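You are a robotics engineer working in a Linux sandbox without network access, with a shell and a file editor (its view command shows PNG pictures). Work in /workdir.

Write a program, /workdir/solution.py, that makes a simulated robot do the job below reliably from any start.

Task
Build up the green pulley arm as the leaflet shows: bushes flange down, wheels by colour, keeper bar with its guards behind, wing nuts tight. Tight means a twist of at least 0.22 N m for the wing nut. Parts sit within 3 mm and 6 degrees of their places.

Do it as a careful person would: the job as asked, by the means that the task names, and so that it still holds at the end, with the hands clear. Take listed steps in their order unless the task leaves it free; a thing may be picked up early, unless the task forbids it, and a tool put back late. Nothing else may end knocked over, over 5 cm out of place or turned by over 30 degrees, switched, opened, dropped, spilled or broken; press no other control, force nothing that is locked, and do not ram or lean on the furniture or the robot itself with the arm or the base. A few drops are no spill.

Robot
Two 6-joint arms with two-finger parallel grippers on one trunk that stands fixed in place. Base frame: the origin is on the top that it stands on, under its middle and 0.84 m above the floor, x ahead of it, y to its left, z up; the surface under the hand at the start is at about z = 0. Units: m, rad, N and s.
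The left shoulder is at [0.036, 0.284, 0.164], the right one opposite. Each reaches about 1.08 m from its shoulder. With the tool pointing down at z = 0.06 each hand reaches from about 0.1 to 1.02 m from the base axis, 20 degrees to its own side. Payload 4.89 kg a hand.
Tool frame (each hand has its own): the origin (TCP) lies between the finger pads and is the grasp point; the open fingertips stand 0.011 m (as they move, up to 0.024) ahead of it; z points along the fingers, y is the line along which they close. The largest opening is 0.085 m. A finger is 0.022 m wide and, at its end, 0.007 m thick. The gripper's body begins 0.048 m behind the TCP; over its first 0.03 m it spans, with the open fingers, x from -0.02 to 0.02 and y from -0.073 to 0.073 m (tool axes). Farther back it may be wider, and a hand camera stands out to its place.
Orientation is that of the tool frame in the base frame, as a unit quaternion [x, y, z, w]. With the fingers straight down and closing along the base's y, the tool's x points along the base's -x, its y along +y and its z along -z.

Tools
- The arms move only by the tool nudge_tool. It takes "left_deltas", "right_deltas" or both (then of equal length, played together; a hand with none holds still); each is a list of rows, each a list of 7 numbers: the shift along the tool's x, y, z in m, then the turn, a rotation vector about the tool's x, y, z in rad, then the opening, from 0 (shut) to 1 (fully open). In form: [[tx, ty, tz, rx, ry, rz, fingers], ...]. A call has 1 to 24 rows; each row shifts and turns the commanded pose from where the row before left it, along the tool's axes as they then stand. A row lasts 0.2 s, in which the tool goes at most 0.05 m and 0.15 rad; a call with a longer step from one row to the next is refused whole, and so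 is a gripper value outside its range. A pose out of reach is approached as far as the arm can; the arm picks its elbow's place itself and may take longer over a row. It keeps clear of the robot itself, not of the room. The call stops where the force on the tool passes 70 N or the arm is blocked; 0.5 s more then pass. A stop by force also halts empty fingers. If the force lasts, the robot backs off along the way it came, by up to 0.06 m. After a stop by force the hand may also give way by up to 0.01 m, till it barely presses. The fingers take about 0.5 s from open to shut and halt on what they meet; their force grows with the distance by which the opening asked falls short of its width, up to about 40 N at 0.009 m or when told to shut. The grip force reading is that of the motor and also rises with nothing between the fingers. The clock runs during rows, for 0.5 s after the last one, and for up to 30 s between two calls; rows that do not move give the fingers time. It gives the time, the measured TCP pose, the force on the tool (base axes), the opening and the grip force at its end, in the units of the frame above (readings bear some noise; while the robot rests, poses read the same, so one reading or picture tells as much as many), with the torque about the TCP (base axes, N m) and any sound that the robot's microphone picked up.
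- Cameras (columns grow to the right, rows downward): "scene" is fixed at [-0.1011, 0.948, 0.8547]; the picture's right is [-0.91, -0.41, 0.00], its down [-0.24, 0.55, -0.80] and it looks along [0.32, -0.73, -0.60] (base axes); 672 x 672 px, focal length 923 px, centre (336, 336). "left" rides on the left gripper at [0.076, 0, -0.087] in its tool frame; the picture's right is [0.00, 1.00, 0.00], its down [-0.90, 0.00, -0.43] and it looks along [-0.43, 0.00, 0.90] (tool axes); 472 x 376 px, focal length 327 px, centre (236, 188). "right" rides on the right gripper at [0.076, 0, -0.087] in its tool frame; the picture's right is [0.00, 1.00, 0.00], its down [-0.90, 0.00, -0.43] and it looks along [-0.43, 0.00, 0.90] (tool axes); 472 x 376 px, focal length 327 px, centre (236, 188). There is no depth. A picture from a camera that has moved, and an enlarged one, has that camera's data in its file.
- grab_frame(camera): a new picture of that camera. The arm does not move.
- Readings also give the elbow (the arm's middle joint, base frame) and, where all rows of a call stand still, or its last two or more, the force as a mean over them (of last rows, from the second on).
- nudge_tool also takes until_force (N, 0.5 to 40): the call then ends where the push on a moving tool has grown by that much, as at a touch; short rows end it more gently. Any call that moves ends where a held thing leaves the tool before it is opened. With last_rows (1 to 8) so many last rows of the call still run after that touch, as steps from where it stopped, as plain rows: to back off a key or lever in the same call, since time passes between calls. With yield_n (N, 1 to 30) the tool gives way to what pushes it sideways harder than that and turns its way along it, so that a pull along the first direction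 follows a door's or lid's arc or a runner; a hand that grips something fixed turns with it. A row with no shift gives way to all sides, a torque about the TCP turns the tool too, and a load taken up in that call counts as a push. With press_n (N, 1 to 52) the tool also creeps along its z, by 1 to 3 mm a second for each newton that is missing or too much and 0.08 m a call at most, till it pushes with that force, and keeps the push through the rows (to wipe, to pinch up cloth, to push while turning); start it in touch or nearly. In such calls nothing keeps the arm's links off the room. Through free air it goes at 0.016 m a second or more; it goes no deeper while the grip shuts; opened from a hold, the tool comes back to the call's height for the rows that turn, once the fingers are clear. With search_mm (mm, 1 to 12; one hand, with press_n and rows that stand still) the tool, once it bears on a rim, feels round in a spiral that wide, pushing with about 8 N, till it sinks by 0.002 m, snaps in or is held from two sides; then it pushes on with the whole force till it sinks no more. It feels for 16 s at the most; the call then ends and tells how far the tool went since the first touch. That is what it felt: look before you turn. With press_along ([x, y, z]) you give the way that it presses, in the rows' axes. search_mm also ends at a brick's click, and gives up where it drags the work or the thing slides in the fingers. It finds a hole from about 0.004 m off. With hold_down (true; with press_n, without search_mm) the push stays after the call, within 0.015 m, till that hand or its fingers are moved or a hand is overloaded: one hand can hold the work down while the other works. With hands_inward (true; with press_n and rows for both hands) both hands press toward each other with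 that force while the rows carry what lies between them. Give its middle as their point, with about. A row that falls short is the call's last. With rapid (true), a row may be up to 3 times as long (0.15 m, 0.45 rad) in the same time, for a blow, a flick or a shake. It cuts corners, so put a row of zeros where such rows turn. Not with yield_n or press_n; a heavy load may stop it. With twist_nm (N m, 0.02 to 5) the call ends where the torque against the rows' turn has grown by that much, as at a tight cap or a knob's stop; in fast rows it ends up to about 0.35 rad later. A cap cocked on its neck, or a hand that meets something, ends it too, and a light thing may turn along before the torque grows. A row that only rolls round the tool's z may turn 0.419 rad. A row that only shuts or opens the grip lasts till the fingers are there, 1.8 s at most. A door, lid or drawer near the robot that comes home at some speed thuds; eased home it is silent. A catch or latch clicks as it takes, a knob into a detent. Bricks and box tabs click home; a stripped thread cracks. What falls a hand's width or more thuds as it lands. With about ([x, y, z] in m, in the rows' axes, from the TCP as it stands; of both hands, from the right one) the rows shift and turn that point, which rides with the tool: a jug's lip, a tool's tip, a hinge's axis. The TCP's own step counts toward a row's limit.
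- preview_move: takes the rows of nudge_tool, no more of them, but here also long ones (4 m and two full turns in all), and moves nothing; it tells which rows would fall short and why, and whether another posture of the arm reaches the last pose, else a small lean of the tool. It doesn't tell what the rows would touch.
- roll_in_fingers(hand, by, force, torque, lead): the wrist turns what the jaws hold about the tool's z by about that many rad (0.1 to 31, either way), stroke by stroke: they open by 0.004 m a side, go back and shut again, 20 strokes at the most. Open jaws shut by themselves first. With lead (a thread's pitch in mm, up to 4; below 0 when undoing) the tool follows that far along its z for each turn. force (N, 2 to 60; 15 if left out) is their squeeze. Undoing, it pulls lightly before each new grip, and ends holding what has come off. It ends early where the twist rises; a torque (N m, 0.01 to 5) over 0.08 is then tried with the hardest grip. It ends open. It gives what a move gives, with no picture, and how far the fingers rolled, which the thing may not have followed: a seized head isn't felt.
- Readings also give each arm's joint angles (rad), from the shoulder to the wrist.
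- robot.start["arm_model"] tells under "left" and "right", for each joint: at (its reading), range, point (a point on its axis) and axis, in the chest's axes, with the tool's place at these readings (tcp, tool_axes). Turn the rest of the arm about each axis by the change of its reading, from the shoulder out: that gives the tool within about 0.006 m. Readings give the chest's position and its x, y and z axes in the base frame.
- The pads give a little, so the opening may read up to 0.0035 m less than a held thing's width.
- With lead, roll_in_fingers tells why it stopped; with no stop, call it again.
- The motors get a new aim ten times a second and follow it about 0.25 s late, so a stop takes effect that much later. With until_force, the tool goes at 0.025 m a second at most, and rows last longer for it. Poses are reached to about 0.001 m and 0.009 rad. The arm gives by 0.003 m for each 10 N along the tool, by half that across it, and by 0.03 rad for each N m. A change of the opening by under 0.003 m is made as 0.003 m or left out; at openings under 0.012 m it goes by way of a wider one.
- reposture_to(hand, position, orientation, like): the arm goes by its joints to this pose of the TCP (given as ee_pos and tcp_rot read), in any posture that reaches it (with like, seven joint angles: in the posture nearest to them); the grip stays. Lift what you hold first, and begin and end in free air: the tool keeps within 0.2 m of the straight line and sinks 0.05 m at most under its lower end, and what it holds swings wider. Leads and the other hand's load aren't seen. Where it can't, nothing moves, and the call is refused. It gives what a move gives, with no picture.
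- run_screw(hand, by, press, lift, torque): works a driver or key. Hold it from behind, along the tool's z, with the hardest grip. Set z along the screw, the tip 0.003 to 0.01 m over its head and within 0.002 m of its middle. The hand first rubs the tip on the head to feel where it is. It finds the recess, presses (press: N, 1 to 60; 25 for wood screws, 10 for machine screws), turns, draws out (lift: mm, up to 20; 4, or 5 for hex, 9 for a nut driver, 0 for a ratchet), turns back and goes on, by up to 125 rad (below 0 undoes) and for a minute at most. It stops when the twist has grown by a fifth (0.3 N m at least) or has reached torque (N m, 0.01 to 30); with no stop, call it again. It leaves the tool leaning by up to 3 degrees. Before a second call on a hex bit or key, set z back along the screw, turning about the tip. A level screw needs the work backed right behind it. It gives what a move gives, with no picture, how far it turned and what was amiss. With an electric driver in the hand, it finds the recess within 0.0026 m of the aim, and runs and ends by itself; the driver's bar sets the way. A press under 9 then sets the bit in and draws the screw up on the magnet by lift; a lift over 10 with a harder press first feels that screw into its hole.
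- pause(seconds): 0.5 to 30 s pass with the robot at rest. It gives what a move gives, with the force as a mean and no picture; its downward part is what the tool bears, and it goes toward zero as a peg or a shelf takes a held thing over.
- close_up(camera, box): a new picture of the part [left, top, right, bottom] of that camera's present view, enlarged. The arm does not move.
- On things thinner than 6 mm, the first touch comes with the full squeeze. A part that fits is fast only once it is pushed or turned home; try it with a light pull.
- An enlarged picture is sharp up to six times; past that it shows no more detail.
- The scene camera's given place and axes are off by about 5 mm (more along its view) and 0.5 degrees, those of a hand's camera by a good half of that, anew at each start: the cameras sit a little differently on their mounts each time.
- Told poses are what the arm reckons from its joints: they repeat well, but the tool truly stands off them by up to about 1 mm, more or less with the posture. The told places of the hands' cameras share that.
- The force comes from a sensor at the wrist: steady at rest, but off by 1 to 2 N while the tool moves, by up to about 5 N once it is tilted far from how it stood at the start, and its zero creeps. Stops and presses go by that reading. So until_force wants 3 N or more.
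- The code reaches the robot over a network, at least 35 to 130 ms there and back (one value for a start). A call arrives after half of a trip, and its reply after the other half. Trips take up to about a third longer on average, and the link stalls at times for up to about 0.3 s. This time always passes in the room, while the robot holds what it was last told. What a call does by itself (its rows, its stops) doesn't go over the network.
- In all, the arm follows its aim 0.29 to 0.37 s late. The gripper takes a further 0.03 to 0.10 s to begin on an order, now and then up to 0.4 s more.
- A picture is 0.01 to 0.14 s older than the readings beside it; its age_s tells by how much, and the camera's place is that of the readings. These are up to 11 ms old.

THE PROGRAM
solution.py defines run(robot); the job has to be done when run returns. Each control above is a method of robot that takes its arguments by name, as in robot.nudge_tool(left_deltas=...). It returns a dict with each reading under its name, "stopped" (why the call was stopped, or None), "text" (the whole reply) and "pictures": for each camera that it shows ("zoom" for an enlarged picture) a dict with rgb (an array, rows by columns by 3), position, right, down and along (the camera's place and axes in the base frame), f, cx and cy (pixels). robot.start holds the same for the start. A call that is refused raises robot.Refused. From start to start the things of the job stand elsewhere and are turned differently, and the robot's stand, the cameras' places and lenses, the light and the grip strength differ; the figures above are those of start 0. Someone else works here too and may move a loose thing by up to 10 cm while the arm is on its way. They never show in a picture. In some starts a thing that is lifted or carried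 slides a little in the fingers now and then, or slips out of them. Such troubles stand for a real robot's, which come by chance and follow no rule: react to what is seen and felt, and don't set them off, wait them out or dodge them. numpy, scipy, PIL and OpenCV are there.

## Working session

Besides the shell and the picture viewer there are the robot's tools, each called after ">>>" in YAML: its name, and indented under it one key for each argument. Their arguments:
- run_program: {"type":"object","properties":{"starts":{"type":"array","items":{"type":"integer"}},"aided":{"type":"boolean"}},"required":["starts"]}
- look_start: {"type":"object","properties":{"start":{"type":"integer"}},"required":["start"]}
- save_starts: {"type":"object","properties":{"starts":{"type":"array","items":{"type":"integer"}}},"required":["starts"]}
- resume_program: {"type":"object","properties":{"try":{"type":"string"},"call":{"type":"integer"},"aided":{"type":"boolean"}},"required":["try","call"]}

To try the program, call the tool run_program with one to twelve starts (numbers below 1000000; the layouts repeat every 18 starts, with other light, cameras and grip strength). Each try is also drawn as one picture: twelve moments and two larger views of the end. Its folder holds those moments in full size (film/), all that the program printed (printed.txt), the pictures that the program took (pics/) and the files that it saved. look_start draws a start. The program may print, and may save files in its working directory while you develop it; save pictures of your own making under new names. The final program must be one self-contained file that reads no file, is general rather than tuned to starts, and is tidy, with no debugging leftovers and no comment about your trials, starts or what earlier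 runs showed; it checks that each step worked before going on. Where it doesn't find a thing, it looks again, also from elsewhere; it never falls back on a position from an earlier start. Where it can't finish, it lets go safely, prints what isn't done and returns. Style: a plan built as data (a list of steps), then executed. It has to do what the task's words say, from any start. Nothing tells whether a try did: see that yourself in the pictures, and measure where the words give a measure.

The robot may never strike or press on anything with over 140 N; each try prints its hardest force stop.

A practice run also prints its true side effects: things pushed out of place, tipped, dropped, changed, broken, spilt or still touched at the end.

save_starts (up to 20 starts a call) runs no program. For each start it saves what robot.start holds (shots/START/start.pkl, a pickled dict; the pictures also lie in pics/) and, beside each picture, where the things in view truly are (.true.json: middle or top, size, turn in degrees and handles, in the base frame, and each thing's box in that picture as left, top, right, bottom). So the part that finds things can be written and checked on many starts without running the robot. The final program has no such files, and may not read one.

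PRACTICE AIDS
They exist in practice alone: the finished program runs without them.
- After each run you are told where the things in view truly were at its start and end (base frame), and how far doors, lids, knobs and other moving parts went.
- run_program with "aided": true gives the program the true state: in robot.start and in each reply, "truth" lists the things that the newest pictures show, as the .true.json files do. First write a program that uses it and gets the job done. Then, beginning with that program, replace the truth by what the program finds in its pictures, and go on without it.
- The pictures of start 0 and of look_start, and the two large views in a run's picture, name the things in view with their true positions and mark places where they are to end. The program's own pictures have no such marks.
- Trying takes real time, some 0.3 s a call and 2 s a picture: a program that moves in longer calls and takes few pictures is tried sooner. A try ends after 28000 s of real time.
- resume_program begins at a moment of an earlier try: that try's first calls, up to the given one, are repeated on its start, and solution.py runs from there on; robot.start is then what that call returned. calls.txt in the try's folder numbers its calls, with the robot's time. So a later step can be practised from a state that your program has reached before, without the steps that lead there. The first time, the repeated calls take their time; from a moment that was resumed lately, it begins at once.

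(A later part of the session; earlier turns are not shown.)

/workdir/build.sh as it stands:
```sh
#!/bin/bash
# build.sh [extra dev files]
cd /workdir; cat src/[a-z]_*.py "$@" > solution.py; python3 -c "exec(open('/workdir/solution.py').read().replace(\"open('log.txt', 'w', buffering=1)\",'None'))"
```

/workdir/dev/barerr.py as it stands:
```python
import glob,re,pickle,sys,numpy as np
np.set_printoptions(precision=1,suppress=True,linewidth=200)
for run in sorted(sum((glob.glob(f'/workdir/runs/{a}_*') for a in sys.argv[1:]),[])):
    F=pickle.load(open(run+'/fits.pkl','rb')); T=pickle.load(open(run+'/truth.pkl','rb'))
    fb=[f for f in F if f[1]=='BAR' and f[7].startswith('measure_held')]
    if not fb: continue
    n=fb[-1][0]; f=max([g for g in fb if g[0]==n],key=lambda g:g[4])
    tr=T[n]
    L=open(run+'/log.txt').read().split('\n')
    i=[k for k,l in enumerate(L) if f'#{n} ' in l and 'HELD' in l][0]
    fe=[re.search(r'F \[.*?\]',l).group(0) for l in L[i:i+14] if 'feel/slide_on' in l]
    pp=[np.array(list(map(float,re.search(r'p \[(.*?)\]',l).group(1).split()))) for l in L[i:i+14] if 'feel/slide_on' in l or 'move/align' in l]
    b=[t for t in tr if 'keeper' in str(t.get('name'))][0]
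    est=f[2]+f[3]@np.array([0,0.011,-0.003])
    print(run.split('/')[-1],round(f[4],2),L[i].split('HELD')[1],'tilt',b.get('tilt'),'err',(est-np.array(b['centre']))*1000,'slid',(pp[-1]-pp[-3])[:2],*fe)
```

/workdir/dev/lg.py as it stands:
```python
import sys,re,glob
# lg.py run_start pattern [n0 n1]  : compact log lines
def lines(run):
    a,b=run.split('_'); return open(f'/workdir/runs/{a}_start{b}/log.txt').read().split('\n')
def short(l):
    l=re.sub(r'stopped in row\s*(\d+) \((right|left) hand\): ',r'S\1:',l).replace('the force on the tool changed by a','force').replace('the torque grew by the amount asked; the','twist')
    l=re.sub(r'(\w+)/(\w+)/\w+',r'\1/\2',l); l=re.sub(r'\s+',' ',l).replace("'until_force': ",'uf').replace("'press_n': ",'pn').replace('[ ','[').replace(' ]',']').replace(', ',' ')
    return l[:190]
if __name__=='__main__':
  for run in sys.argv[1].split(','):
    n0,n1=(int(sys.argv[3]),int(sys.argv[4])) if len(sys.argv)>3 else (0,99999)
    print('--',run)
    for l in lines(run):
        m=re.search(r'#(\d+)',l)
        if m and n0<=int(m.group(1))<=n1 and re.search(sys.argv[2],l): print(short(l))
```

```bash
cd /workdir && python3 dev/barerr.py 044; python3 dev/stat.py 044 | cut -c1-420; python3 dev/lg.py 044_113 'STEP|FIT.*(ARM|STUD)|!!' 500 620 | cut -c1-150
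```

```text
044_start112 0.74  [ 1.   0.6 23.2] [-0.1 -0. ] tilt 0 err [ 0.7  0.1 -1.3] slid [0.8 0.3] F [-0.4, 0.2, -0.3] F [-0.4, 0.1, -0.2]
044_start113 0.77  [ 0.3  0.6 23.4] [0.3 0. ] tilt 0 err [-0.3  0.2 -1.6] slid [-0.2  0.3] F [0.4, -0.5, -0.4] F [0.6, -0.8, -0.5]
044_start114 0.69  [ 0.   0.3 22.8] [-0.  0.] tilt 0 err [ 0.5 -1.3 -1.5] slid [0.1 0.1] F [0.2, 0.0, -0.5] F [-0.2, 0.2, 0.7]
044_start115 0.68  [ 1.1  0.6 22.1] [0.4 0. ] tilt 1 err [ 0.2 -0.3 -2. ] slid [0.  0.2] F [-0.1, 0.2, -0.7] F [-1.9, -1.6, 9.0]
044_start116 0.76  [-0.5  0.1 23. ] [ 0.4 -0. ] tilt 0 err [-1.  -1.3 -2.8] slid [-0.2  0.6] F [0.3, -0.3, -0.6] F [-1.7, -3.0, 6.7]
044_start123 0.73  [-0.5 -0.5 30.1] [ 0.1 -0. ] tilt 0 err [-0.4 -1.  -1. ] slid [ 0.3 -0.1] F [-0.4, 0.7, -0.2] F [-1.4, -2.0, 9.2]
044_start112 holds 13 twist [0.44, 0.46, 0.47, 0.39] pull -4.9 -6.4 -5.1 -6.5 [('LEFT', '#48', 'move/take/fetch'), ('LEFT', '#222', 'shift/press_home/fit_part'), ('LEFT', '#265', 'shift/press_home/fit_part'), ('LEFT', '#311', 'shift/press_home/fit_part')] [(62, 'take', 'BUSH', 0.01), (123, 'recognise', 'BUSH', 0.31)]
044_start113 holds 14 twist [0.5, 0.4, 0.39, 0.52] pull -6.5 -5.2 -5.5 -6.9 [('LEFT', '#189', 'shift/press_home/fit_part'), ('LEFT', '#234', 'shift/press_home/fit_part'), ('LEFT', '#280', 'shift/press_home/fit_part'), ('LEFT', '#324', 'shift/press_home/fit_part'), ('HELD', '#553', ' tight on stud 3', [-1.4, -0.8, 24.7, 6.2, 1.1])] [(546, 'measure_stud', 'STUD_END', 0.05)]
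044_start114 holds 13 twist [0.49, 0.49, 0.57, 0.51] pull -3.7 -9.0 2.3 -1.0 -0.2 [('LEFT', '#187', 'shift/press_home/fit_part'), ('LEFT', '#230', 'shift/press_home/fit_part'), ('LEFT', '#335', 'shift/press_home/fit_part')] [(284, 'take', 'WHEEL', 0.02), (290, 'recognise', 'WHEEL', 0.15), (449, 'seen_on_stud', 'NUT', 0.48)]
044_start115 holds 13 twist [0.51, 0.58, 0.49, 0.5] pull -6.2 -6.5 -6.0 -8.6 [('LEFT', '#190', 'shift/press_home/fit_part'), ('LEFT', '#236', 'shift/press_home/fit_part'), ('LEFT', '#282', 'shift/press_home/fit_part'), ('LEFT', '#325', 'shift/press_home/fit_part')] [(254, 'measure_held', 'WHEEL', 0.48)]
044_start116 holds 13 twist [0.46, 0.42, 0.56, 0.5] pull -8.6 -4.3 -8.8 -3.8 [('LEFT', '#332', 'shift/press_home/fit_part')] [(69, 'take', 'BUSH', 0.0), (131, 'recognise', 'BUSH', 0.21)]
044_start123 holds 13 twist [0.44, 0.47, 0.61, 0.75] pull -5.6 -4.8 -5.5 -7.6 [('LEFT', '#186', 'shift/press_home/fit_part'), ('HELD', '#334', 't the keeper bar', [-0.5, -0.5, 30.1, 0.1, -0.0])] []
-- 044_113
 765.6 #514 !! The wing nut on stud 2 took a twist of 0.40 N m.
 769.7 #518 == STEP screw the wing nut tight on stud 3
 789.6 #532 FIT measure_stud/hold_over STUD_END 0.88 [232. -68.3 62.] tilt 0.0 hd 0.0
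 814.8 #546 FIT measure_stud/hold_over STUD_END 0.05 [238. -68. 62.] tilt 0.0 hd 0.0
 817.6 #548 FIT recognise_strip/find_arm ARM 0.12 [630.7 397.4 -0.1] tilt 0.0 hd 9.1
 817.6 #548 FIT find_arm/hold_over ARM 0.66 [232. -47.6 -1.5] tilt 0.0 hd -90.1
 824.9 #550 FIT recognise_strip/find_arm ARM 0.12 [501.4 -407.2 0.] tilt 0.0 hd -65.0
 824.9 #550 FIT find_arm/hold_over ARM 0.73 [231.4 -47.7 -0.4] tilt 0.0 hd -90.0
 831.9 #552 FIT measure_stud/hold_over STUD_END 0.85 [230.3 -88.3 62.] tilt 0.0 hd 0.0
 945.6 #607 !! The wing nut on stud 3 took a twist of 0.39 N m.
 950.2 #611 == STEP screw the wing nut tight on stud 4
```

```bash
cd /workdir && python3 dev/lg.py 044_113 '.' 528 570 | cut -c1-190; python3 dev/lg.py 044_114 'start_thread|STEP|HELD' 515 640 | cut -c1-190
```

```text
-- 044_113
 785.3 #528 set_jaws/reach p [349. -231.4 29.2] ln [0.2 0.3] yw 0.2 j 0.17 F [0.4 -1.0 -0.7] Tz 0.02 w 16.8 
 786.4 #529 move/take p [348.3 -230.7 49.6] ln [0.2 0.5] yw 0.2 j 0.18 F [0.7 -1.2 -1.3] Tz -0.01 w 16.8 
 787.5 #530 move/rise p [348.2 -230.6 124.6] ln [0.2 0.3] yw 0.2 j 0.17 F [0.4 -1.2 -1.0] Tz 0.0 w 16.8 
 789.6 #531 move/travel p [271.6 -66.9 124.7] ln [-0.2 -0.2] yw -0.2 j 0.71 F [1.0 -1.4 -1.1] Tz 0.01 w 16.8 
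 789.6 #532 FIT measure_stud/hold_over STUD_END 0.88 [232. -68.3 62.] tilt 0.0 hd 0.0
 789.6 #533 FIT measure_held/g NUT 0.86 [270.5 -67.3 99.7] tilt 0.5 hd -0.2
 789.6 #533 HELD [1.2 -0.4 25.] [-0.7 0.]
 795.3 #534 move/hold_over p [237.6 -68.4 124.6] ln [-0.2 0.5] yw 172.8 j -2.26 F [0.7 -1.5 -0.9] Tz 0.02 w 16.8 
 796.8 #535 move/hold_over p [232. -69.6 124.7] ln [-0.4 1.] yw -158.4 j -2.76 F [0.6 -1.4 -0.9] Tz 0.0 w 16.8 
 798.7 #536 feel/descend {uf6} p [231.6 -68.6 95.8] ln [-0.4 1.] yw -158.4 j -2.75 F [0.7 -1.3 -0.5] Tz -0.01 w 16.8 
 799.8 #537 move/descend p [230.6 -69.3 94.7] ln [-0.1 0.6] yw -158.0 j -2.76 F [0.5 -1.4 -0.9] Tz 0.0 w 16.8 
 800.9 #538 move/align p [231.5 -68.9 92.8] ln [-0.1 0.5] yw -158.4 j -2.75 F [0.5 -1.2 -0.7] Tz 0.01 w 16.8 
 802.0 #539 move/align p [231.5 -68.9 89.7] ln [-0.4 1.] yw -158.5 j -2.75 F [0.5 -1.4 -0.6] Tz 0.0 w 16.8 
 803.1 #540 move/align p [231.4 -68.6 90.6] ln [-0.1 0.6] yw -158.0 j -2.76 F [0.6 -0.9 -1.0] Tz 0.01 w 16.8 
 804.2 #541 move/align p [230.9 -69.3 89.4] ln [-0.5 0.4] yw -158.5 j -2.75 F [0.6 -1.0 -0.9] Tz 0.01 w 16.8 
 806.5 #542 feel/start_thread {uf4} p [231. -69. 83.9] ln [-0.3 0.5] yw -158.4 j -2.75 F [0.2 0.1 1.3] Tz 0.01 w 16.0 
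 807.4 #543 move/rise p [230.8 -69.3 123.] ln [-0.3 0.5] yw -158.4 j -2.75 F [0.2 -1.6 -1.0] Tz 0.01 w 16.0 
 812.9 #544 move/travel p [266.6 -68.7 125.7] ln [-0.2 0.3] yw 28.6 j 0.20 F [0.6 -1.0 -0.6] Tz 0.01 w 16.0 
 814.8 #545 move/travel p [272.3 -68. 126.] ln [-0.5 0.1] yw 0.1 j 0.70 F [-0.1 -1.2 -0.6] Tz 0.0 w 16.0 
 814.8 #546 FIT measure_stud/hold_over STUD_END 0.05 [238. -68. 62.] tilt 0.0 hd 0.0
 817.6 #547 move/travel p [300.4 37.9 451.1] ln [0.5 12.6] yw -0.2 j 0.74 F [0.3 -0.8 -1.0] Tz -0.04 w 16.0 
 817.6 #548 FIT recognise_strip/find_arm ARM 0.12 [630.7 397.4 -0.1] tilt 0.0 hd 9.1
 817.6 #548 FIT find_arm/hold_over ARM 0.66 [232. -47.6 -1.5] tilt 0.0 hd -90.1
 824.9 #549 move/travel p [330.5 -120.5 289.6] ln [-0.2 12.5] yw 0.1 j 0.43 F [0.0 -0.6 -0.9] Tz 0.0 w 16.0 
 824.9 #550 FIT recognise_strip/find_arm ARM 0.12 [501.4 -407.2 0.] tilt 0.0 hd -65.0
 824.9 #550 FIT find_arm/hold_over ARM 0.73 [231.4 -47.7 -0.4] tilt 0.0 hd -90.0
 831.9 #551 move/travel p [271. -87.5 125.5] ln [0.2 -0.] yw -0.3 j 0.66 F [0.5 -1.5 -0.8] Tz -0.01 w 15.5 
 831.9 #552 FIT measure_stud/hold_over STUD_END 0.85 [230.3 -88.3 62.] tilt 0.0 hd 0.0
 831.9 #553 FIT measure_held/g NUT 0.37 [271.1 -88.4 101.9] tilt 3.6 hd -0.2
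 831.9 #553 FIT measure_held/g NUT 0.71 [272.4 -88.2 100.8] tilt 6.3 hd 20.9
 831.9 #553 HELD [-1.4 -0.8 24.7] [6.2 1.1]
 839.3 #554 move/hold_over p [235.3 -88.7 124.6] ln [0.9 -5.2] yw 172.7 j -2.26 F [0.6 -1.5 -0.7] Tz 0.02 w 15.5 
 840.8 #555 move/hold_over p [229.5 -88.7 124.3] ln [1.3 -6.2] yw -158.4 j -2.75 F [0.9 -1.6 -1.0] Tz 0.03 w 15.5 
 842.8 #556 feel/descend {uf6} p [228.8 -88.8 94.9] ln [1.3 -6.2] yw -158.5 j -2.75 F [1.2 -1.7 -0.9] Tz 0.03 w 15.5 
 843.8 #557 move/descend p [229.2 -89.9 94.9] ln [1.3 -6.2] yw -158.5 j -2.75 F [0.7 -1.4 -0.6] Tz 0.02 w 15.5 
 844.9 #558 move/align p [229.6 -88.7 91.9] ln [1. -6.4] yw -158.2 j -2.75 F [0.9 -1.7 -0.5] Tz 0.03 w 15.5 
 846.0 #559 move/align p [228.9 -88.8 89.9] ln [1.4 -6.2] yw -158.8 j -2.75 F [0.6 -1.4 -0.7] Tz 0.03 w 15.5 
 847.1 #560 move/align p [228.9 -88.9 89.8] ln [1.4 -6.1] yw -158.3 j -2.75 F [0.8 -1.4 -0.8] Tz 0.03 w 15.5 
 848.2 #561 move/align p [229.5 -89.7 89.7] ln [0.9 -6.4] yw -158.6 j -2.74 F [0.7 -1.6 -0.6] Tz 0.04 w 15.5 
 850.1 #562 feel/start_thread {uf4} p [229.2 -89.8 85.1] ln [0.8 -6.3] yw -158.8 j -2.74 F [-1.3 -2.1 -0.3] Tz 0.01 w 16.0 S6:forces much as 
 855.6 #563 start_thread/fit_nut {pn5} p [232.2 -90. 84.6] ln [0.3 6.5] yw 9.3 j 0.50 F [-2.3 -6.6 3.5] Tz 0.03 w 15.5 
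 857.2 #564 start_thread/fit_nut {pn5} p [232.1 -90.3 84.5] ln [3.4 5.3] yw -22.9 j 1.04 F [-1.3 -6.8 3.1] Tz 0.03 w 15.5 
 859.3 #565 shift/caught p [232.1 -90. 84.5] ln [3.5 5.2] yw -23.1 j 1.05 F [0.7 -3.9 -5.5] Tz 0.01 w 15.5 
 860.8 #566 shift/caught p [232.2 -90. 84.5] ln [3.6 5.2] yw -23.0 j 1.04 F [-2.8 -2.9 0.6] Tz 0.0 w 15.5 
 862.2 #567 set_jaws/start_thread p [232.5 -89.3 84.5] ln [3.6 5.2] yw -23.0 j 1.05 F [0.4 -1.2 -0.9] Tz -0.02 w 50.0 
 864.5 #568 screw_down/fit_nut p [232.3 -89.3 84.2] ln [3.5 5.1] yw 143.2 j -1.85 F [0.4 -0.9 -0.5] Tz 0.0 w 50.0 
 865.4 #569 feel/descend {uf6} p [230.3 -88.2 87.1] ln [3.5 5.1] yw 143.1 j -1.84 F [0.7 -1.2 -0.7] Tz -0.02 w 50.0 
 866.9 #570 move/descend p [229.6 -88.6 86.] ln [0.1 0.1] yw 156.9 j -2.01 F [0.5 -1.0 -0.6] Tz -0.01 w 50.0 
-- 044_114
 790.0 #523 == STEP screw the wing nut tight on stud 3
 810.1 #538 HELD [0.8 -0.8 25.8] [-1.1 0.1]
 815.8 #539 move/hold_over p [236.4 -68.6 125.2] ln [-0.6 0.7] yw 173.2 j -2.27 F [-0.4 0.3 -1.3] Tz -0.01 w 16.8 
 817.3 #540 move/hold_over p [230.5 -69.2 124.9] ln [-0.6 0.6] yw -158.1 j -2.76 F [0.3 0.3 -0.9] Tz -0.01 w 16.8 
 826.4 #547 feel/start_thread {uf4} p [230.1 -69.4 87.] ln [-0.5 0.7] yw -158.1 j -2.76 F [0.7 0.1 -3.9] Tz -0.01 w 15.5 S6:forces much as 
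 831.8 #548 start_thread/fit_nut {pn5} p [230.3 -68.7 86.2] ln [0.2 -0.6] yw 9.3 j 0.61 F [-2.7 -6.1 5.7] Tz 0.04 w 15.5 
 833.3 #549 start_thread/fit_nut {pn5} p [230.5 -68.5 86.1] ln [-0.3 -0.8] yw -22.8 j 1.18 F [-4.0 -2.6 2.5] Tz 0.03 w 15.5 
 835.4 #550 shift/caught p [231.3 -68.5 86.2] ln [-0.4 -0.7] yw -22.8 j 1.18 F [-1.4 -1.8 -7.4] Tz 0.03 w 15.5 
 836.9 #551 shift/caught p [231.3 -68.3 86.2] ln [-0.3 -0.8] yw -22.8 j 1.18 F [-1.1 -1.2 -1.0] Tz 0.01 w 15.5 
 838.2 #552 set_jaws/start_thread p [231.3 -68.3 86.2] ln [-0.3 -0.8] yw -22.8 j 1.18 F [0.2 0.0 -1.0] Tz -0.01 w 50.0 
 922.1 #596 == STEP screw the wing nut tight on stud 4
 941.3 #611 HELD [1.1 -0.5 26.5] [-1.4 -0.]
 947.0 #612 move/hold_over p [232.7 -148.9 124.7] ln [-0. 1.3] yw 169.8 j -2.40 F [0.3 0.6 -1.0] Tz -0.01 w 16.8 
 948.3 #613 move/hold_over p [227.4 -148.7 125.6] ln [-0. 1.4] yw -168.6 j -2.77 F [0.1 -0.3 -1.1] Tz -0.01 w 16.8 
 957.4 #620 feel/start_thread {uf4} p [227.4 -148.8 87.5] ln [0. 1.2] yw -168.9 j -2.76 F [-0.6 -0.6 -1.4] Tz -0.02 w 16.8 S6:forces much as 
 962.9 #621 start_thread/fit_nut {pn5} p [229.1 -148.1 87.] ln [-0.5 -1.1] yw -1.3 j 0.62 F [1.0 -5.9 2.5] Tz 0.03 w 16.8 
 964.4 #622 start_thread/fit_nut {pn5} p [229.2 -148.6 86.8] ln [-0.9 -0.6] yw -33.4 j 1.18 F [-1.0 -1.7 1.7] Tz 0.04 w 16.8 
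 966.6 #623 shift/caught p [228.2 -148.6 86.8] ln [-0.8 -0.8] yw -33.6 j 1.19 F [1.0 -2.6 -5.6] Tz -0.04 w 16.8 
 968.1 #624 shift/caught p [228.6 -148.6 86.8] ln [-0.8 -0.7] yw -33.5 j 1.18 F [-3.2 -2.1 -0.2] Tz -0.02 w 16.8 
 969.4 #625 set_jaws/start_thread p [229. -148.5 86.3] ln [-0.8 -0.7] yw -33.5 j 1.18 F [-0.1 -1.0 -0.7] Tz 0.0 w 49.5 
```

```bash
cd /workdir && ./build.sh && python3 dev/unused.py && wc -l solution.py && diff solution.py dev/final_a.py
```

```text
def run
long [] lines 1458
[]
1458 solution.py
618,623d617
< def squared(held, height):
<     """A part's pose in the tool's frame, rolled about the point at that height until it is parallel to the pads."""
<     R = rx(math.atan(held.R[1, 2] / held.R[2, 2])) @ held.R
<     return Pose(held.place(UP * height) - R @ UP * height, R)
< 
< 
982,983d975
<         if kind is BARS:  # its roll hardly shows in a picture, but its flat sides lie square on the pads
<             self.held.pose = squared(self.held.pose, kind.press_face)
```

```bash
cd /workdir && sed -n 1,520p solution.py
```

```text
"""Builds up the green pulley arm: bushes, wheels, keeper bar and wing nuts.

The right hand does the work and finds everything with its own camera, by fitting
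wire models of the parts to the edges in its pictures. Units: m, rad, N.
"""
import math
from contextlib import suppress
from dataclasses import dataclass
from itertools import product

import cv2
import numpy as np
from scipy.optimize import least_squares
from scipy.spatial import ConvexHull
from scipy.spatial.transform import Rotation

# ---------------------------------------------------------------- geometry

MM = 0.001
UP = np.array([0.0, 0.0, 1.0])
DOWN = np.diag([-1.0, 1.0, -1.0])  # fingers straight down, closing along the base's y


def turn(vector):
    return Rotation.from_rotvec(vector).as_matrix()


def turn_vector(matrix):
    return Rotation.from_matrix(matrix).as_rotvec()


def rx(angle):
    return turn([angle, 0, 0])


def ry(angle):
    return turn([0, angle, 0])


def rz(angle):
    return turn([0, 0, angle])


def unit(vectors):
    return vectors / (np.linalg.norm(vectors, axis=-1, keepdims=True) + 1e-12)


def wrap(angle, period=2 * math.pi):
    return (angle + period / 2) % period - period / 2


def heading(vector):
    return math.atan2(vector[1], vector[0])


def level_gap(a, b):
    return float(np.linalg.norm(np.asarray(a)[:2] - np.asarray(b)[:2]))


def at_height(point, z):
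    return np.array([point[0], point[1], z])


@dataclass
class Pose:
    p: np.ndarray
    R: np.ndarray

    def __matmul__(self, other):
        return Pose(self.p + self.R @ other.p, self.R @ other.R)

    def inverse(self):
        return Pose(-self.R.T @ self.p, self.R.T)

    def place(self, points):
        return np.asarray(points, float) @ self.R.T + self.p

    def shifted(self, shift):
        return Pose(self.p + shift, self.R)

    @property
    def tilt(self):
        return math.acos(np.clip(self.R[2, 2], -1, 1))


# ---------------------------------------------------------------- wire models

def circle(radius, z, x=0.0, count=24):
    angles = np.arange(count) * 2 * math.pi / count
    return np.column_stack([x + radius * np.cos(angles), radius * np.sin(angles), np.full(count, z)])


def lathe(*profile, x=0.0):
    """The corners of a convex turned body, from (radius, z) pairs."""
    return np.vstack([circle(radius, z, x) for radius, z in profile])


def block(xs, ys, zs):
    return np.array([(x, y, z) for x in xs for y in ys for z in zs], float)


def face_planes(corners):
    return np.unique(ConvexHull(corners).equations.round(7), axis=0)


def hidden(points, eye, solids):
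    """Which points have one of the convex solids between them and the eye."""
    ways = unit(eye - points)
    blocked = np.zeros(len(points), bool)
    for planes in solids:
        depth = points @ planes[:, :3].T + planes[:, 3] + 0.1 * MM
        rate = ways @ planes[:, :3].T
        reach = -depth / np.where(np.abs(rate) < 1e-9, 1e-9, rate)
        enter = np.where(rate < 0, reach, 0).max(axis=1)
        leave = np.where(rate >= 0, reach, np.inf).min(axis=1)
        blocked |= leave > np.maximum(enter, 0)
    return blocked


def inside(points, solids, margin):
    """Which points lie in one of the convex solids, or within the margin of it."""
    return np.any([(points @ planes[:, :3].T + planes[:, 3]).max(axis=1) < margin for planes in solids], axis=0)


class Model:
    """A part as convex solids and ring marks (given in mm), and the edges that it shows to an eye."""

    def __init__(self, solids, rings=(), spacing=1.0):
        self.pieces = [corners * MM for corners in solids]
        self.corners = np.vstack(self.pieces)
        self.solids = [face_planes(corners) for corners in self.pieces]
        rows = []
        for corners in solids:
            hull = ConvexHull(corners)
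            for face, neighbours in enumerate(hull.neighbors):
                for k, other in enumerate(neighbours):
                    left, right = hull.equations[[face, other], :3]
                    a, b = corners[np.delete(hull.simplices[face], k)]
                    if other < face or left @ right > 0.999:
                        continue
                    count = max(1, round(np.linalg.norm(b - a) / spacing))
                    for share in (np.arange(count) + 0.5) / count:
                        point = a + share * (b - a)
                        rows.append((point, point, unit(b - a), left, right, left @ right < 0.8))
        for radius, z, face_z, x in rings:
            normal = UP if face_z > 0 else -UP
            for point in circle(radius, z, x, max(16, round(2 * math.pi * radius / spacing))):
                way = unit(np.array([-point[1], point[0] - x, 0]))
                rows.append((point, at_height(point, face_z), way, normal, normal, True))
        points, probes, self.ways, self.left, self.right, self.sharp = map(np.array, zip(*rows))
        self.points, self.probes = points * MM, probes * MM

    def edges(self, pose, eye, screens=()):
        """Points and directions (base frame) of the edges seen from the eye, past the screens."""
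        local_eye = pose.inverse().place(eye)
        sight = local_eye - self.points
        left, right = (sight * self.left).sum(1) > 0, (sight * self.right).sum(1) > 0
        shown = np.flatnonzero((left != right) | (left & self.sharp))
        shown = shown[~hidden(self.probes[shown], local_eye, self.solids)]
        points, ways = pose.place(self.points[shown]), self.ways[shown] @ pose.R.T
        free = ~hidden(points, eye, screens)
        return points[free], ways[free]


def wing(side):
    outline = [(6.4, 10), (6.4, 1.8), (8, 1.8), (12, 3), (19.4, 12), (19.4, 17.8), (18.4, 20), (16.3, 21),
               (13.4, 21), (11.9, 20)]
    return np.array([(side * r, y, z) for r, z in outline for y in (-1.95, 1.95)])


STATIONS = (-120, -40, 40, 120)  # mm along the row of studs, from the wall plate to the free end
STUD_TOP = 62 * MM

BUSH = Model([lathe((10.5, 0), (11, 0.5), (11, 2.5), (10.5, 3)), lathe((6.8, 3), (6.8, 21.4), (6.25, 22))],
             [(4.9, 22, 22, 0), (4.35, 21.4, 22, 0), (4.9, 0, 0, 0)])
WHEEL = Model([lathe((28, 0.5), (28, 1.3)), lathe((28, 14.6), (27.7, 16))],
              [(r, z, 16, 0) for r, z in ((22.4, 16), (21, 14.1), (13.45, 14.1), (12, 16), (8.1, 16), (7.1, 15))],
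              spacing=2.5)
NUT = Model([lathe((8, 0), (8.4, 0.8), (8.4, 9.2), (8, 10)), wing(1), wing(-1)],
            [(4.85, 10, 10, 0), (4.25, 9.4, 10, 0), (4.85, 0, 0, 0)])
BAR = Model([block((-138, 138), (-13, 13), (0, 8))]
            + [block((x - 6, x + 6), (12, 35), (0, 8)) for x in STATIONS]
            + [block((x - 6, x + 6), (31, 35), (-14, 1)) for x in STATIONS],
            [(4.7, 8, 8, x) for x in STATIONS], spacing=3)
STUD_END = Model([lathe((4, -1.2), (2.95, 0))], spacing=0.8)


def stud(x):
    return lathe((4, 24), (4, 62), x=x)


def pulley_arm(wheels, bar):
    """The arm with its first so many wheels on it, and with or without the keeper bar."""
    solids = [block((-210, 150), (-20, 20), (0, 24)), block((-215, -210), (-42, 42), (0, 85))]
    solids += [stud(x) for x in STATIONS] + [lathe((28, 27), (28, 43), x=x) for x in STATIONS[:wheels]]
    solids += [piece / MM + 46 * UP for piece in BAR.pieces if bar]
    return Model(solids, spacing=4)


@dataclass(frozen=True, eq=False)
class Kind:
    """A kind of part. Heights are taken from its underside, when it stands as it is to be fitted."""
    name: str
    model: Model
    width: float  # between the fingers
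    play: float  # by which the fingers open wider, before and after the grip
    tip_level: float  # height of the fingertips in the grip
    leeway: float  # by which they may stay higher
    field: float  # width of a picture that shows it with its surroundings
    seat: float  # height of its underside over the bench once it is home
    press_gap: float  # opening of the fingers when they press it home
    press_face: float  # height of the face that they press on
    standing: tuple = ()  # its poses when it stands on a level surface at the origin
    lying: tuple = ()  # and when it has fallen over or is propped up
    lying_grip: float = 0.0  # how far along its axis it is taken when it lies


def resting(model, attitudes, headings, period=2 * math.pi):
    """Poses that rest on the plane z = 0 with their middle over the origin."""
    poses = []
    for attitude in attitudes:
        for angle in np.arange(headings) * period / headings:
            R = rz(angle) @ attitude
            corners = model.corners @ R.T
            middle = R @ (model.corners.min(0) + model.corners.max(0)) / 2
            poses.append(Pose(-at_height(middle, corners[:, 2].min()), R))
    return tuple(poses)


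UPRIGHT, ON_SIDE = np.eye(3), rx(math.pi / 2)
BUSHES = Kind("bush", BUSH, 13.6 * MM, 16.4 * MM, 6.5 * MM, 9.5 * MM, 0.10, 24 * MM, 17 * MM, 3 * MM,
              resting(BUSH, [UPRIGHT], 1), resting(BUSH, [rx(0.22) @ ON_SIDE], 30), 16 * MM)
WHEELS = Kind("wheel", WHEEL, 56 * MM, 12 * MM, 2.5 * MM, 10.5 * MM, 0.14, 27 * MM, 30 * MM, 16 * MM,
              resting(WHEEL, [UPRIGHT], 1),
              resting(WHEEL, [rx(0.33), rx(0.56)], 16) + resting(WHEEL, [ON_SIDE], 24, math.pi), 8 * MM)
BARS = Kind("keeper bar", BAR, 26 * MM, 20 * MM, 0.0, 4 * MM, 0.30, 46 * MM, 12 * MM, 8 * MM)
NUTS = Kind("wing nut", NUT, 16.8 * MM, 17.2 * MM, 2.5 * MM, 3.5 * MM, 0.11, 54 * MM, 0.0, 0.0,
            resting(NUT, [UPRIGHT], 18, math.pi),
            resting(NUT, [ON_SIDE, ON_SIDE @ rz(0.3), ON_SIDE @ rz(-0.3), rx(0.54) @ ON_SIDE], 36))


# ---------------------------------------------------------------- pictures and model fitting

def sample(image, uv):
    """The image's values at the pixel places uv (rows x columns x 2); zero outside."""
    uv = (uv - 0.5).astype(np.float32)
    parts = [cv2.remap(image, uv[i:i + 30000], None, cv2.INTER_LINEAR) for i in range(0, len(uv), 30000)]
    return np.concatenate(parts)


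class View:
    """A picture, its camera (x right, y down, z along the view) and its field of edges."""

    def __init__(self, picture, lens):
        axes = np.column_stack([picture["right"], picture["down"], picture["along"]])
        self.told = Pose(np.array(picture["position"], float), axes)
        self.told_f = float(picture["f"])
        self.correct(lens)
        self.rgb = np.asarray(picture["rgb"], np.float32)
        self.centre = np.array([picture["cx"], picture["cy"]], float)
        self.size = np.array(self.rgb.shape[1::-1])
        smooth = cv2.GaussianBlur(np.log(self.rgb + 40), (0, 0), 1.0)
        gx, gy = (cv2.Sobel(smooth, cv2.CV_32F, *order) / 8 for order in ((1, 0), (0, 1)))
        xx, yy, xy = (gx * gx).sum(2), (gy * gy).sum(2), (gx * gy).sum(2)
        self.tensor = np.dstack([xx - yy, 2 * xy, xx + yy])
        self.faint = 6 * float(np.median(xx + yy)) + 0.008 ** 2
        self.glare = cv2.erode((self.rgb.min(axis=2) > 248).astype(np.float32), np.ones((5, 5), np.uint8))

    def correct(self, lens):
        """lens: the camera's shift (3) and turn (3) on its mount, and the share by which its focal length is off."""
        self.camera = self.told @ Pose(lens[:3], turn(lens[3:6]))
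        self.f = self.told_f * (1 + lens[6])

    def project(self, points):
        local = (np.asarray(points) - self.camera.p) @ self.camera.R
        return self.centre + self.f * local[..., :2] / np.maximum(local[..., 2:], 1e-3)

    def scale(self, point):
        """Pixels for each metre at a point."""
        return self.f / max((point - self.camera.p) @ self.camera.R[:, 2], 1e-3)

    def shows(self, points, margin=0):
        uv = self.project(points)
        return np.all((uv >= margin) & (uv <= self.size - margin), axis=-1)

    def on_level(self, uv, z):
        """Where the rays through the pixels meet the level plane at height z."""
        uv = np.asarray(uv, float)
        rays = np.concatenate([(uv - self.centre) / self.f, np.ones_like(uv[..., :1])], -1) @ self.camera.R.T
        return self.camera.p + rays * (z - self.camera.p[2]) / rays[..., 2:]

    def normals(self, points, ways):
        along = unit(self.project(points + ways * 1e-4) - self.project(points))
        return np.column_stack([-along[:, 1], along[:, 0]])

    def edge_field(self, blur):
        """Edge direction as a double angle, of length 1 on a clear edge, spread over blur pixels."""
        field = self.tensor[..., :2] / (self.tensor[..., 2:] + 4 * self.faint)
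        return cv2.GaussianBlur(field, (0, 0), blur)

    def edge_offsets(self, uv, normals, reach):
        """How far along its normal the best edge within reach lies from each place, and how clear it is."""
        offsets = np.arange(-math.ceil(reach) - 1, math.ceil(reach) + 2, dtype=float)
        values = sample(self.tensor, uv[:, None] + normals[:, None] * offsets[:, None])
        across = (values[..., :2] * double_angle(normals)[:, None]).sum(2)
        strength = np.sqrt(np.maximum(across + values[..., 2], 0) / 2)
        before, middle, after = strength[:, :-2], strength[:, 1:-1], strength[:, 2:]
        clear = np.maximum(across / (values[..., 2] + self.faint), 0)[:, 1:-1] ** 2
        clear = clear * ((middle >= before) & (middle > after))
        place = offsets[1:-1] + np.clip(0.5 * (before - after) / (before - 2 * middle + after - 1e-9), -0.5, 0.5)
        best = np.argmax(clear * np.sqrt(middle) * np.exp(-1.5 * (place / reach) ** 2), axis=1)
        rows = np.arange(len(uv))
        return place[rows, best], clear[rows, best]


def double_angle(normals):
    return np.column_stack([normals[:, 0] ** 2 - normals[:, 1] ** 2, 2 * normals[:, 0] * normals[:, 1]])


def level_grid(radius, step):
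    line = np.arange(-math.ceil(radius / step), math.ceil(radius / step) + 1) * step
    shifts = np.array([(x, y, 0.0) for x in line for y in line])
    return shifts[np.linalg.norm(shifts, axis=1) <= radius + step / 2]


def search(view, model, poses, shifts, blur, screens=(), keep=3):
    """The few shifted poses that lay most of the model's edges on the picture's."""
    field = view.edge_field(max(0.8, blur * view.scale(poses[0].p)))
    found = []
    for pose in poses:
        points, ways = model.edges(pose, view.camera.p, screens)
        if len(points) < 8:
            continue
        some = np.linspace(0, len(points) - 1, min(len(points), 260)).astype(int)
        directions = double_angle(view.normals(points[some], ways[some]))
        values = sample(field, view.project(points[some] + shifts[:, None]))
        scores = np.einsum("spk,pk->s", values, directions) / len(some)
        for _ in range(math.ceil(keep / len(poses))):
            shift = shifts[scores.argmax()]
            found.append((scores.max(), pose.shifted(shift)))
            scores[np.linalg.norm(shifts - shift, axis=1) < 5 * blur] = -1
    return [pose for _, pose in sorted(found, key=lambda pair: -pair[0])[:keep]]


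@dataclass
class Fit:
    pose: Pose
    score: float  # the share of the model's edges that the picture bears out


def best_of(fits, enough=1.0):
    """The best of the fits. It asks for no more of them once one is good enough."""
    best = Fit(Pose(np.zeros(3), UPRIGHT), 0.0)
    for found in fits:
        if found.score > best.score:
            best = found
        if best.score > enough:
            break
    return best


def refine(view, model, start, freedom, screens, reach):
    """Pulls a pose onto the picture's edges. freedom: how far it may shift along and turn about the base axes."""
    freedom = np.asarray(freedom, float)
    pose, moved, score = start, np.zeros(6), 0.0
    for share in (1, 0.8, 0.6, 0.45, 0.3, 0.2, 0.2, 0.2):
        points, ways = model.edges(pose, view.camera.p, screens)
        shown = view.shows(points, 3)
        points, ways = points[shown], ways[shown]
        if len(points) < 8:
            return Fit(start, 0.0)
        span = max(1.5, share * reach * view.scale(points.mean(0)))
        uv, normals = view.project(points), view.normals(points, ways)
        offsets, clear = view.edge_offsets(uv, normals, span)
        slopes = np.column_stack([((view.project(points + 1e-5 * axis) - uv) * normals).sum(1) / 1e-5
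                                  for axis in np.eye(3)])
        slopes = np.hstack([slopes, np.cross(points - pose.p, slopes)]) * freedom / span
        miss = offsets / span
        weight = clear / (1 + 4 * miss ** 2)
        moved += np.linalg.solve(slopes.T @ (slopes * weight[:, None]) + np.eye(6), slopes.T @ (weight * miss) - moved)
        pose = Pose(start.p + (moved * freedom)[:3], turn((moved * freedom)[3:]) @ start.R)
        expected = np.sum(1 - 0.67 * sample(view.glare, uv[None]))  # edges hardly show where the picture is burnt out
        score = float(np.sum(np.minimum(1, 1.5 * clear) * (np.abs(miss) < 1)) / expected)
    return Fit(pose, score)


def fit(view, model, poses, shifts, freedom, blur=0.5 * MM, screens=(), keep=3):
    """The best fit of a model to a picture, from among the poses and their shifts."""
    return best_of(refine(view, model, pose, freedom, screens, 3 * blur)
                   for pose in search(view, model, poses, shifts, blur, screens, keep))


# ---------------------------------------------------------------- where parts may be, in a wide picture

FAINT, LIKELY, CLEAR, SURE = 0.38, 0.5, 0.62, 0.68  # scores of a fit
FLOORS = (3 * MM, 27 * MM, 48 * MM)  # heights of the tray's floor, and of what else a part may come to lie on
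BAR_RESTS = ((21 * MM, 0), (8 * MM, 0.33), (45 * MM, 0))  # height and roll: on its blocks, on a floor, on the wheels


def tints(rgb):
    """Redness, blueness and brightness, each as a logarithm."""
    logs = np.log(rgb + 12)
    return logs[..., 0] - logs[..., 1], logs[..., 2] - logs[..., :2].mean(-1), logs.mean(-1)


class TopView:
    """A wide picture redrawn as seen from straight above, on the level plane at height z."""

    CELL = 1.5 * MM

    def __init__(self, view, z, screens):
        self.view = view
        middle = view.on_level(view.size * [0.5, 0.4], z)
        xs, ys = np.mgrid[-0.28:0.28:self.CELL, -0.45:0.45:self.CELL]
        self.points = middle + np.dstack([xs, ys, np.zeros_like(xs)])
        self.uv = view.project(self.points)
        covered = hidden(self.points.reshape(-1, 3), view.camera.p, screens).reshape(xs.shape)
        self.valid = view.shows(self.points, 2) & ~covered
        self.red, self.blue, self.bright = tints(sample(view.rgb, self.uv))

    def blur(self, image, size):
        return cv2.GaussianBlur(np.asarray(image * self.valid, np.float32), (0, 0), size / self.CELL)

    def contrast(self, image):
        """How the image differs from the surface round about."""
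        filled = np.where(self.valid, image, np.median(image[self.valid]))
        coded = np.clip((filled - np.median(filled)) * 100 + 128, 0, 255).astype(np.uint8)
        return (coded.astype(np.float32) - cv2.medianBlur(coded, 61)) / 100

    def peaks(self, image, apart, count):
        image = np.where(self.valid, image, -1).astype(np.float32)
        window = np.ones((2 * round(apart / self.CELL) + 1,) * 2, np.uint8)
        rows, columns = np.nonzero((image == cv2.dilate(image, window)) & (image > 0.02 * image.max()))
        order = np.argsort(-image[rows, columns])[:count]
        return list(self.points[rows[order], columns[order]])

    def strips(self, mask, length):
        """The middles, headings and lengths of the patches of the mask that may be part of a thing that long."""
        mask = cv2.morphologyEx((mask & self.valid).astype(np.uint8), cv2.MORPH_OPEN, np.ones((5, 5), np.uint8))
        count, labels = cv2.connectedComponents(mask)
        found = []
        for label in range(1, count):
            points = self.points[labels == label]
            if len(points) > 500:
                way = np.linalg.svd(points - points.mean(0), full_matrices=False)[2][0]
                along = (points - points.mean(0)) @ way
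                if 0.4 * length < np.ptp(along) < 1.4 * length:
                    found.append((points.mean(0) + way * (along.min() + along.max()) / 2, heading(way), np.ptp(along)))
        return found

    def small_things(self, tinted):
        """Spots with that tint and with edges running in all directions."""
        tensor = sample(self.view.tensor, self.uv)
        tensor = tensor / (tensor[..., 2:] + 4 * self.view.faint)
        a, b, total = (self.blur(tensor[..., k], 7 * MM) for k in range(3))
        tinted = np.clip(tinted, 0, 1)
        spot = np.maximum(self.blur(tinted, 6 * MM) - self.blur(tinted, 20 * MM), 0)
        return self.peaks((total - np.hypot(a, b)) * spot, 15 * MM, 50)

    def green(self):
        return self.blur(self.red, 3 * MM) < -0.1

    def black(self):
        return (self.contrast(self.bright) < -0.35) & (np.abs(self.red) < 0.17) & (np.abs(self.blue) < 0.25)

    def bushes(self):
        return self.small_things((-self.contrast(self.blue) - 0.1) / 0.3 * (self.contrast(self.red) > -0.05))

    def nuts(self):
        steely = self.contrast(self.blue) / 0.15 - np.minimum(self.contrast(self.bright), 0) / 0.3
        return self.small_things(steely * (np.abs(self.red - 0.02) < 0.15))

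    def wheels(self):
        ring = np.vstack([circle(radius * MM, 0, count=32) for radius in (7.5, 12.7, 21.7, 28, 28)])
        tensor = sample(self.view.edge_field(0.6), self.uv)
        middle = self.view.on_level(self.view.size * [0.5, 0.4], 0)
        directions = double_angle(self.view.normals(middle + ring, np.cross(UP, unit(ring))))
        kernels = np.zeros((2, 41, 41), np.float32)
        rows, columns = (ring[:, :2] / self.CELL + 20).round().astype(int).T
        for k in range(2):
            np.add.at(kernels[k], (rows, columns), directions[:, k])
        return self.peaks(sum(cv2.filter2D(tensor[..., k], -1, kernels[k]) for k in range(2)), 25 * MM, 8)


def recognise(view, kind, point, radius, floors):
    """The part of that kind that shows within the radius of the point, and rests on one of the floors."""
    blur = max(0.6 * MM, 2 / view.scale(point))
    shifts = level_grid(radius, 1.5 * blur)
    origins = [at_height(view.on_level(view.project(point), floor + 15 * MM), floor) for floor in floors]

    def fits():
        for origin in origins:
            for poses, sway, keep, doubt in ((kind.standing, 0, 3, 0), (kind.lying, 0.1, 6, 0.05)):
                found = fit(view, kind.model, [pose.shifted(origin) for pose in poses], shifts,
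                            [0.01, 0.01, kind.width / 8, sway, sway, 0.1], blur, keep=keep)
                yield Fit(found.pose, found.score - doubt)

    best = best_of(fits(), SURE)
    if kind is not WHEELS and best.score > LIKELY and is_brass(view, kind.model, best.pose) != (kind is BUSHES):
        return Fit(best.pose, 0.0)
    return best


def recognise_strip(top, mask, model, floor, roll=0.0):
    """A long thing that lies at that height and rolled so far, by the patches of its colour."""
    low, high = model.corners[:, 0].min(), model.corners[:, 0].max()
    fits = []
    for centre, angle, length in top.strips(mask, high - low):
        slack = abs(high - low - length) / 2 + 0.045
        shifts = np.mgrid[-slack:slack:1.5 * MM, -0.02:0.02:1.5 * MM, 0:1].reshape(3, -1).T @ rz(angle).T
        attitudes = [rz(angle + flip + 0.015 * k) @ rx(roll) for flip in (0, math.pi) for k in range(-4, 5)]
        poses = [Pose(at_height(centre, floor) - R[:, 0] * (low + high) / 2, R) for R in attitudes]
        fits.append(fit(top.view, model, poses, shifts, [0.01, 0.01, 0.002, 0, 0, 0.05], 1.2 * MM, keep=6))
    return best_of(fits)


def outline_mask(view, model, pose):
    mask = np.zeros(view.rgb.shape[:2], np.uint8)
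    for corners in model.pieces:
        cv2.fillConvexPoly(mask, cv2.convexHull(view.project(pose.place(corners)).round().astype(np.int32)), 1)
```

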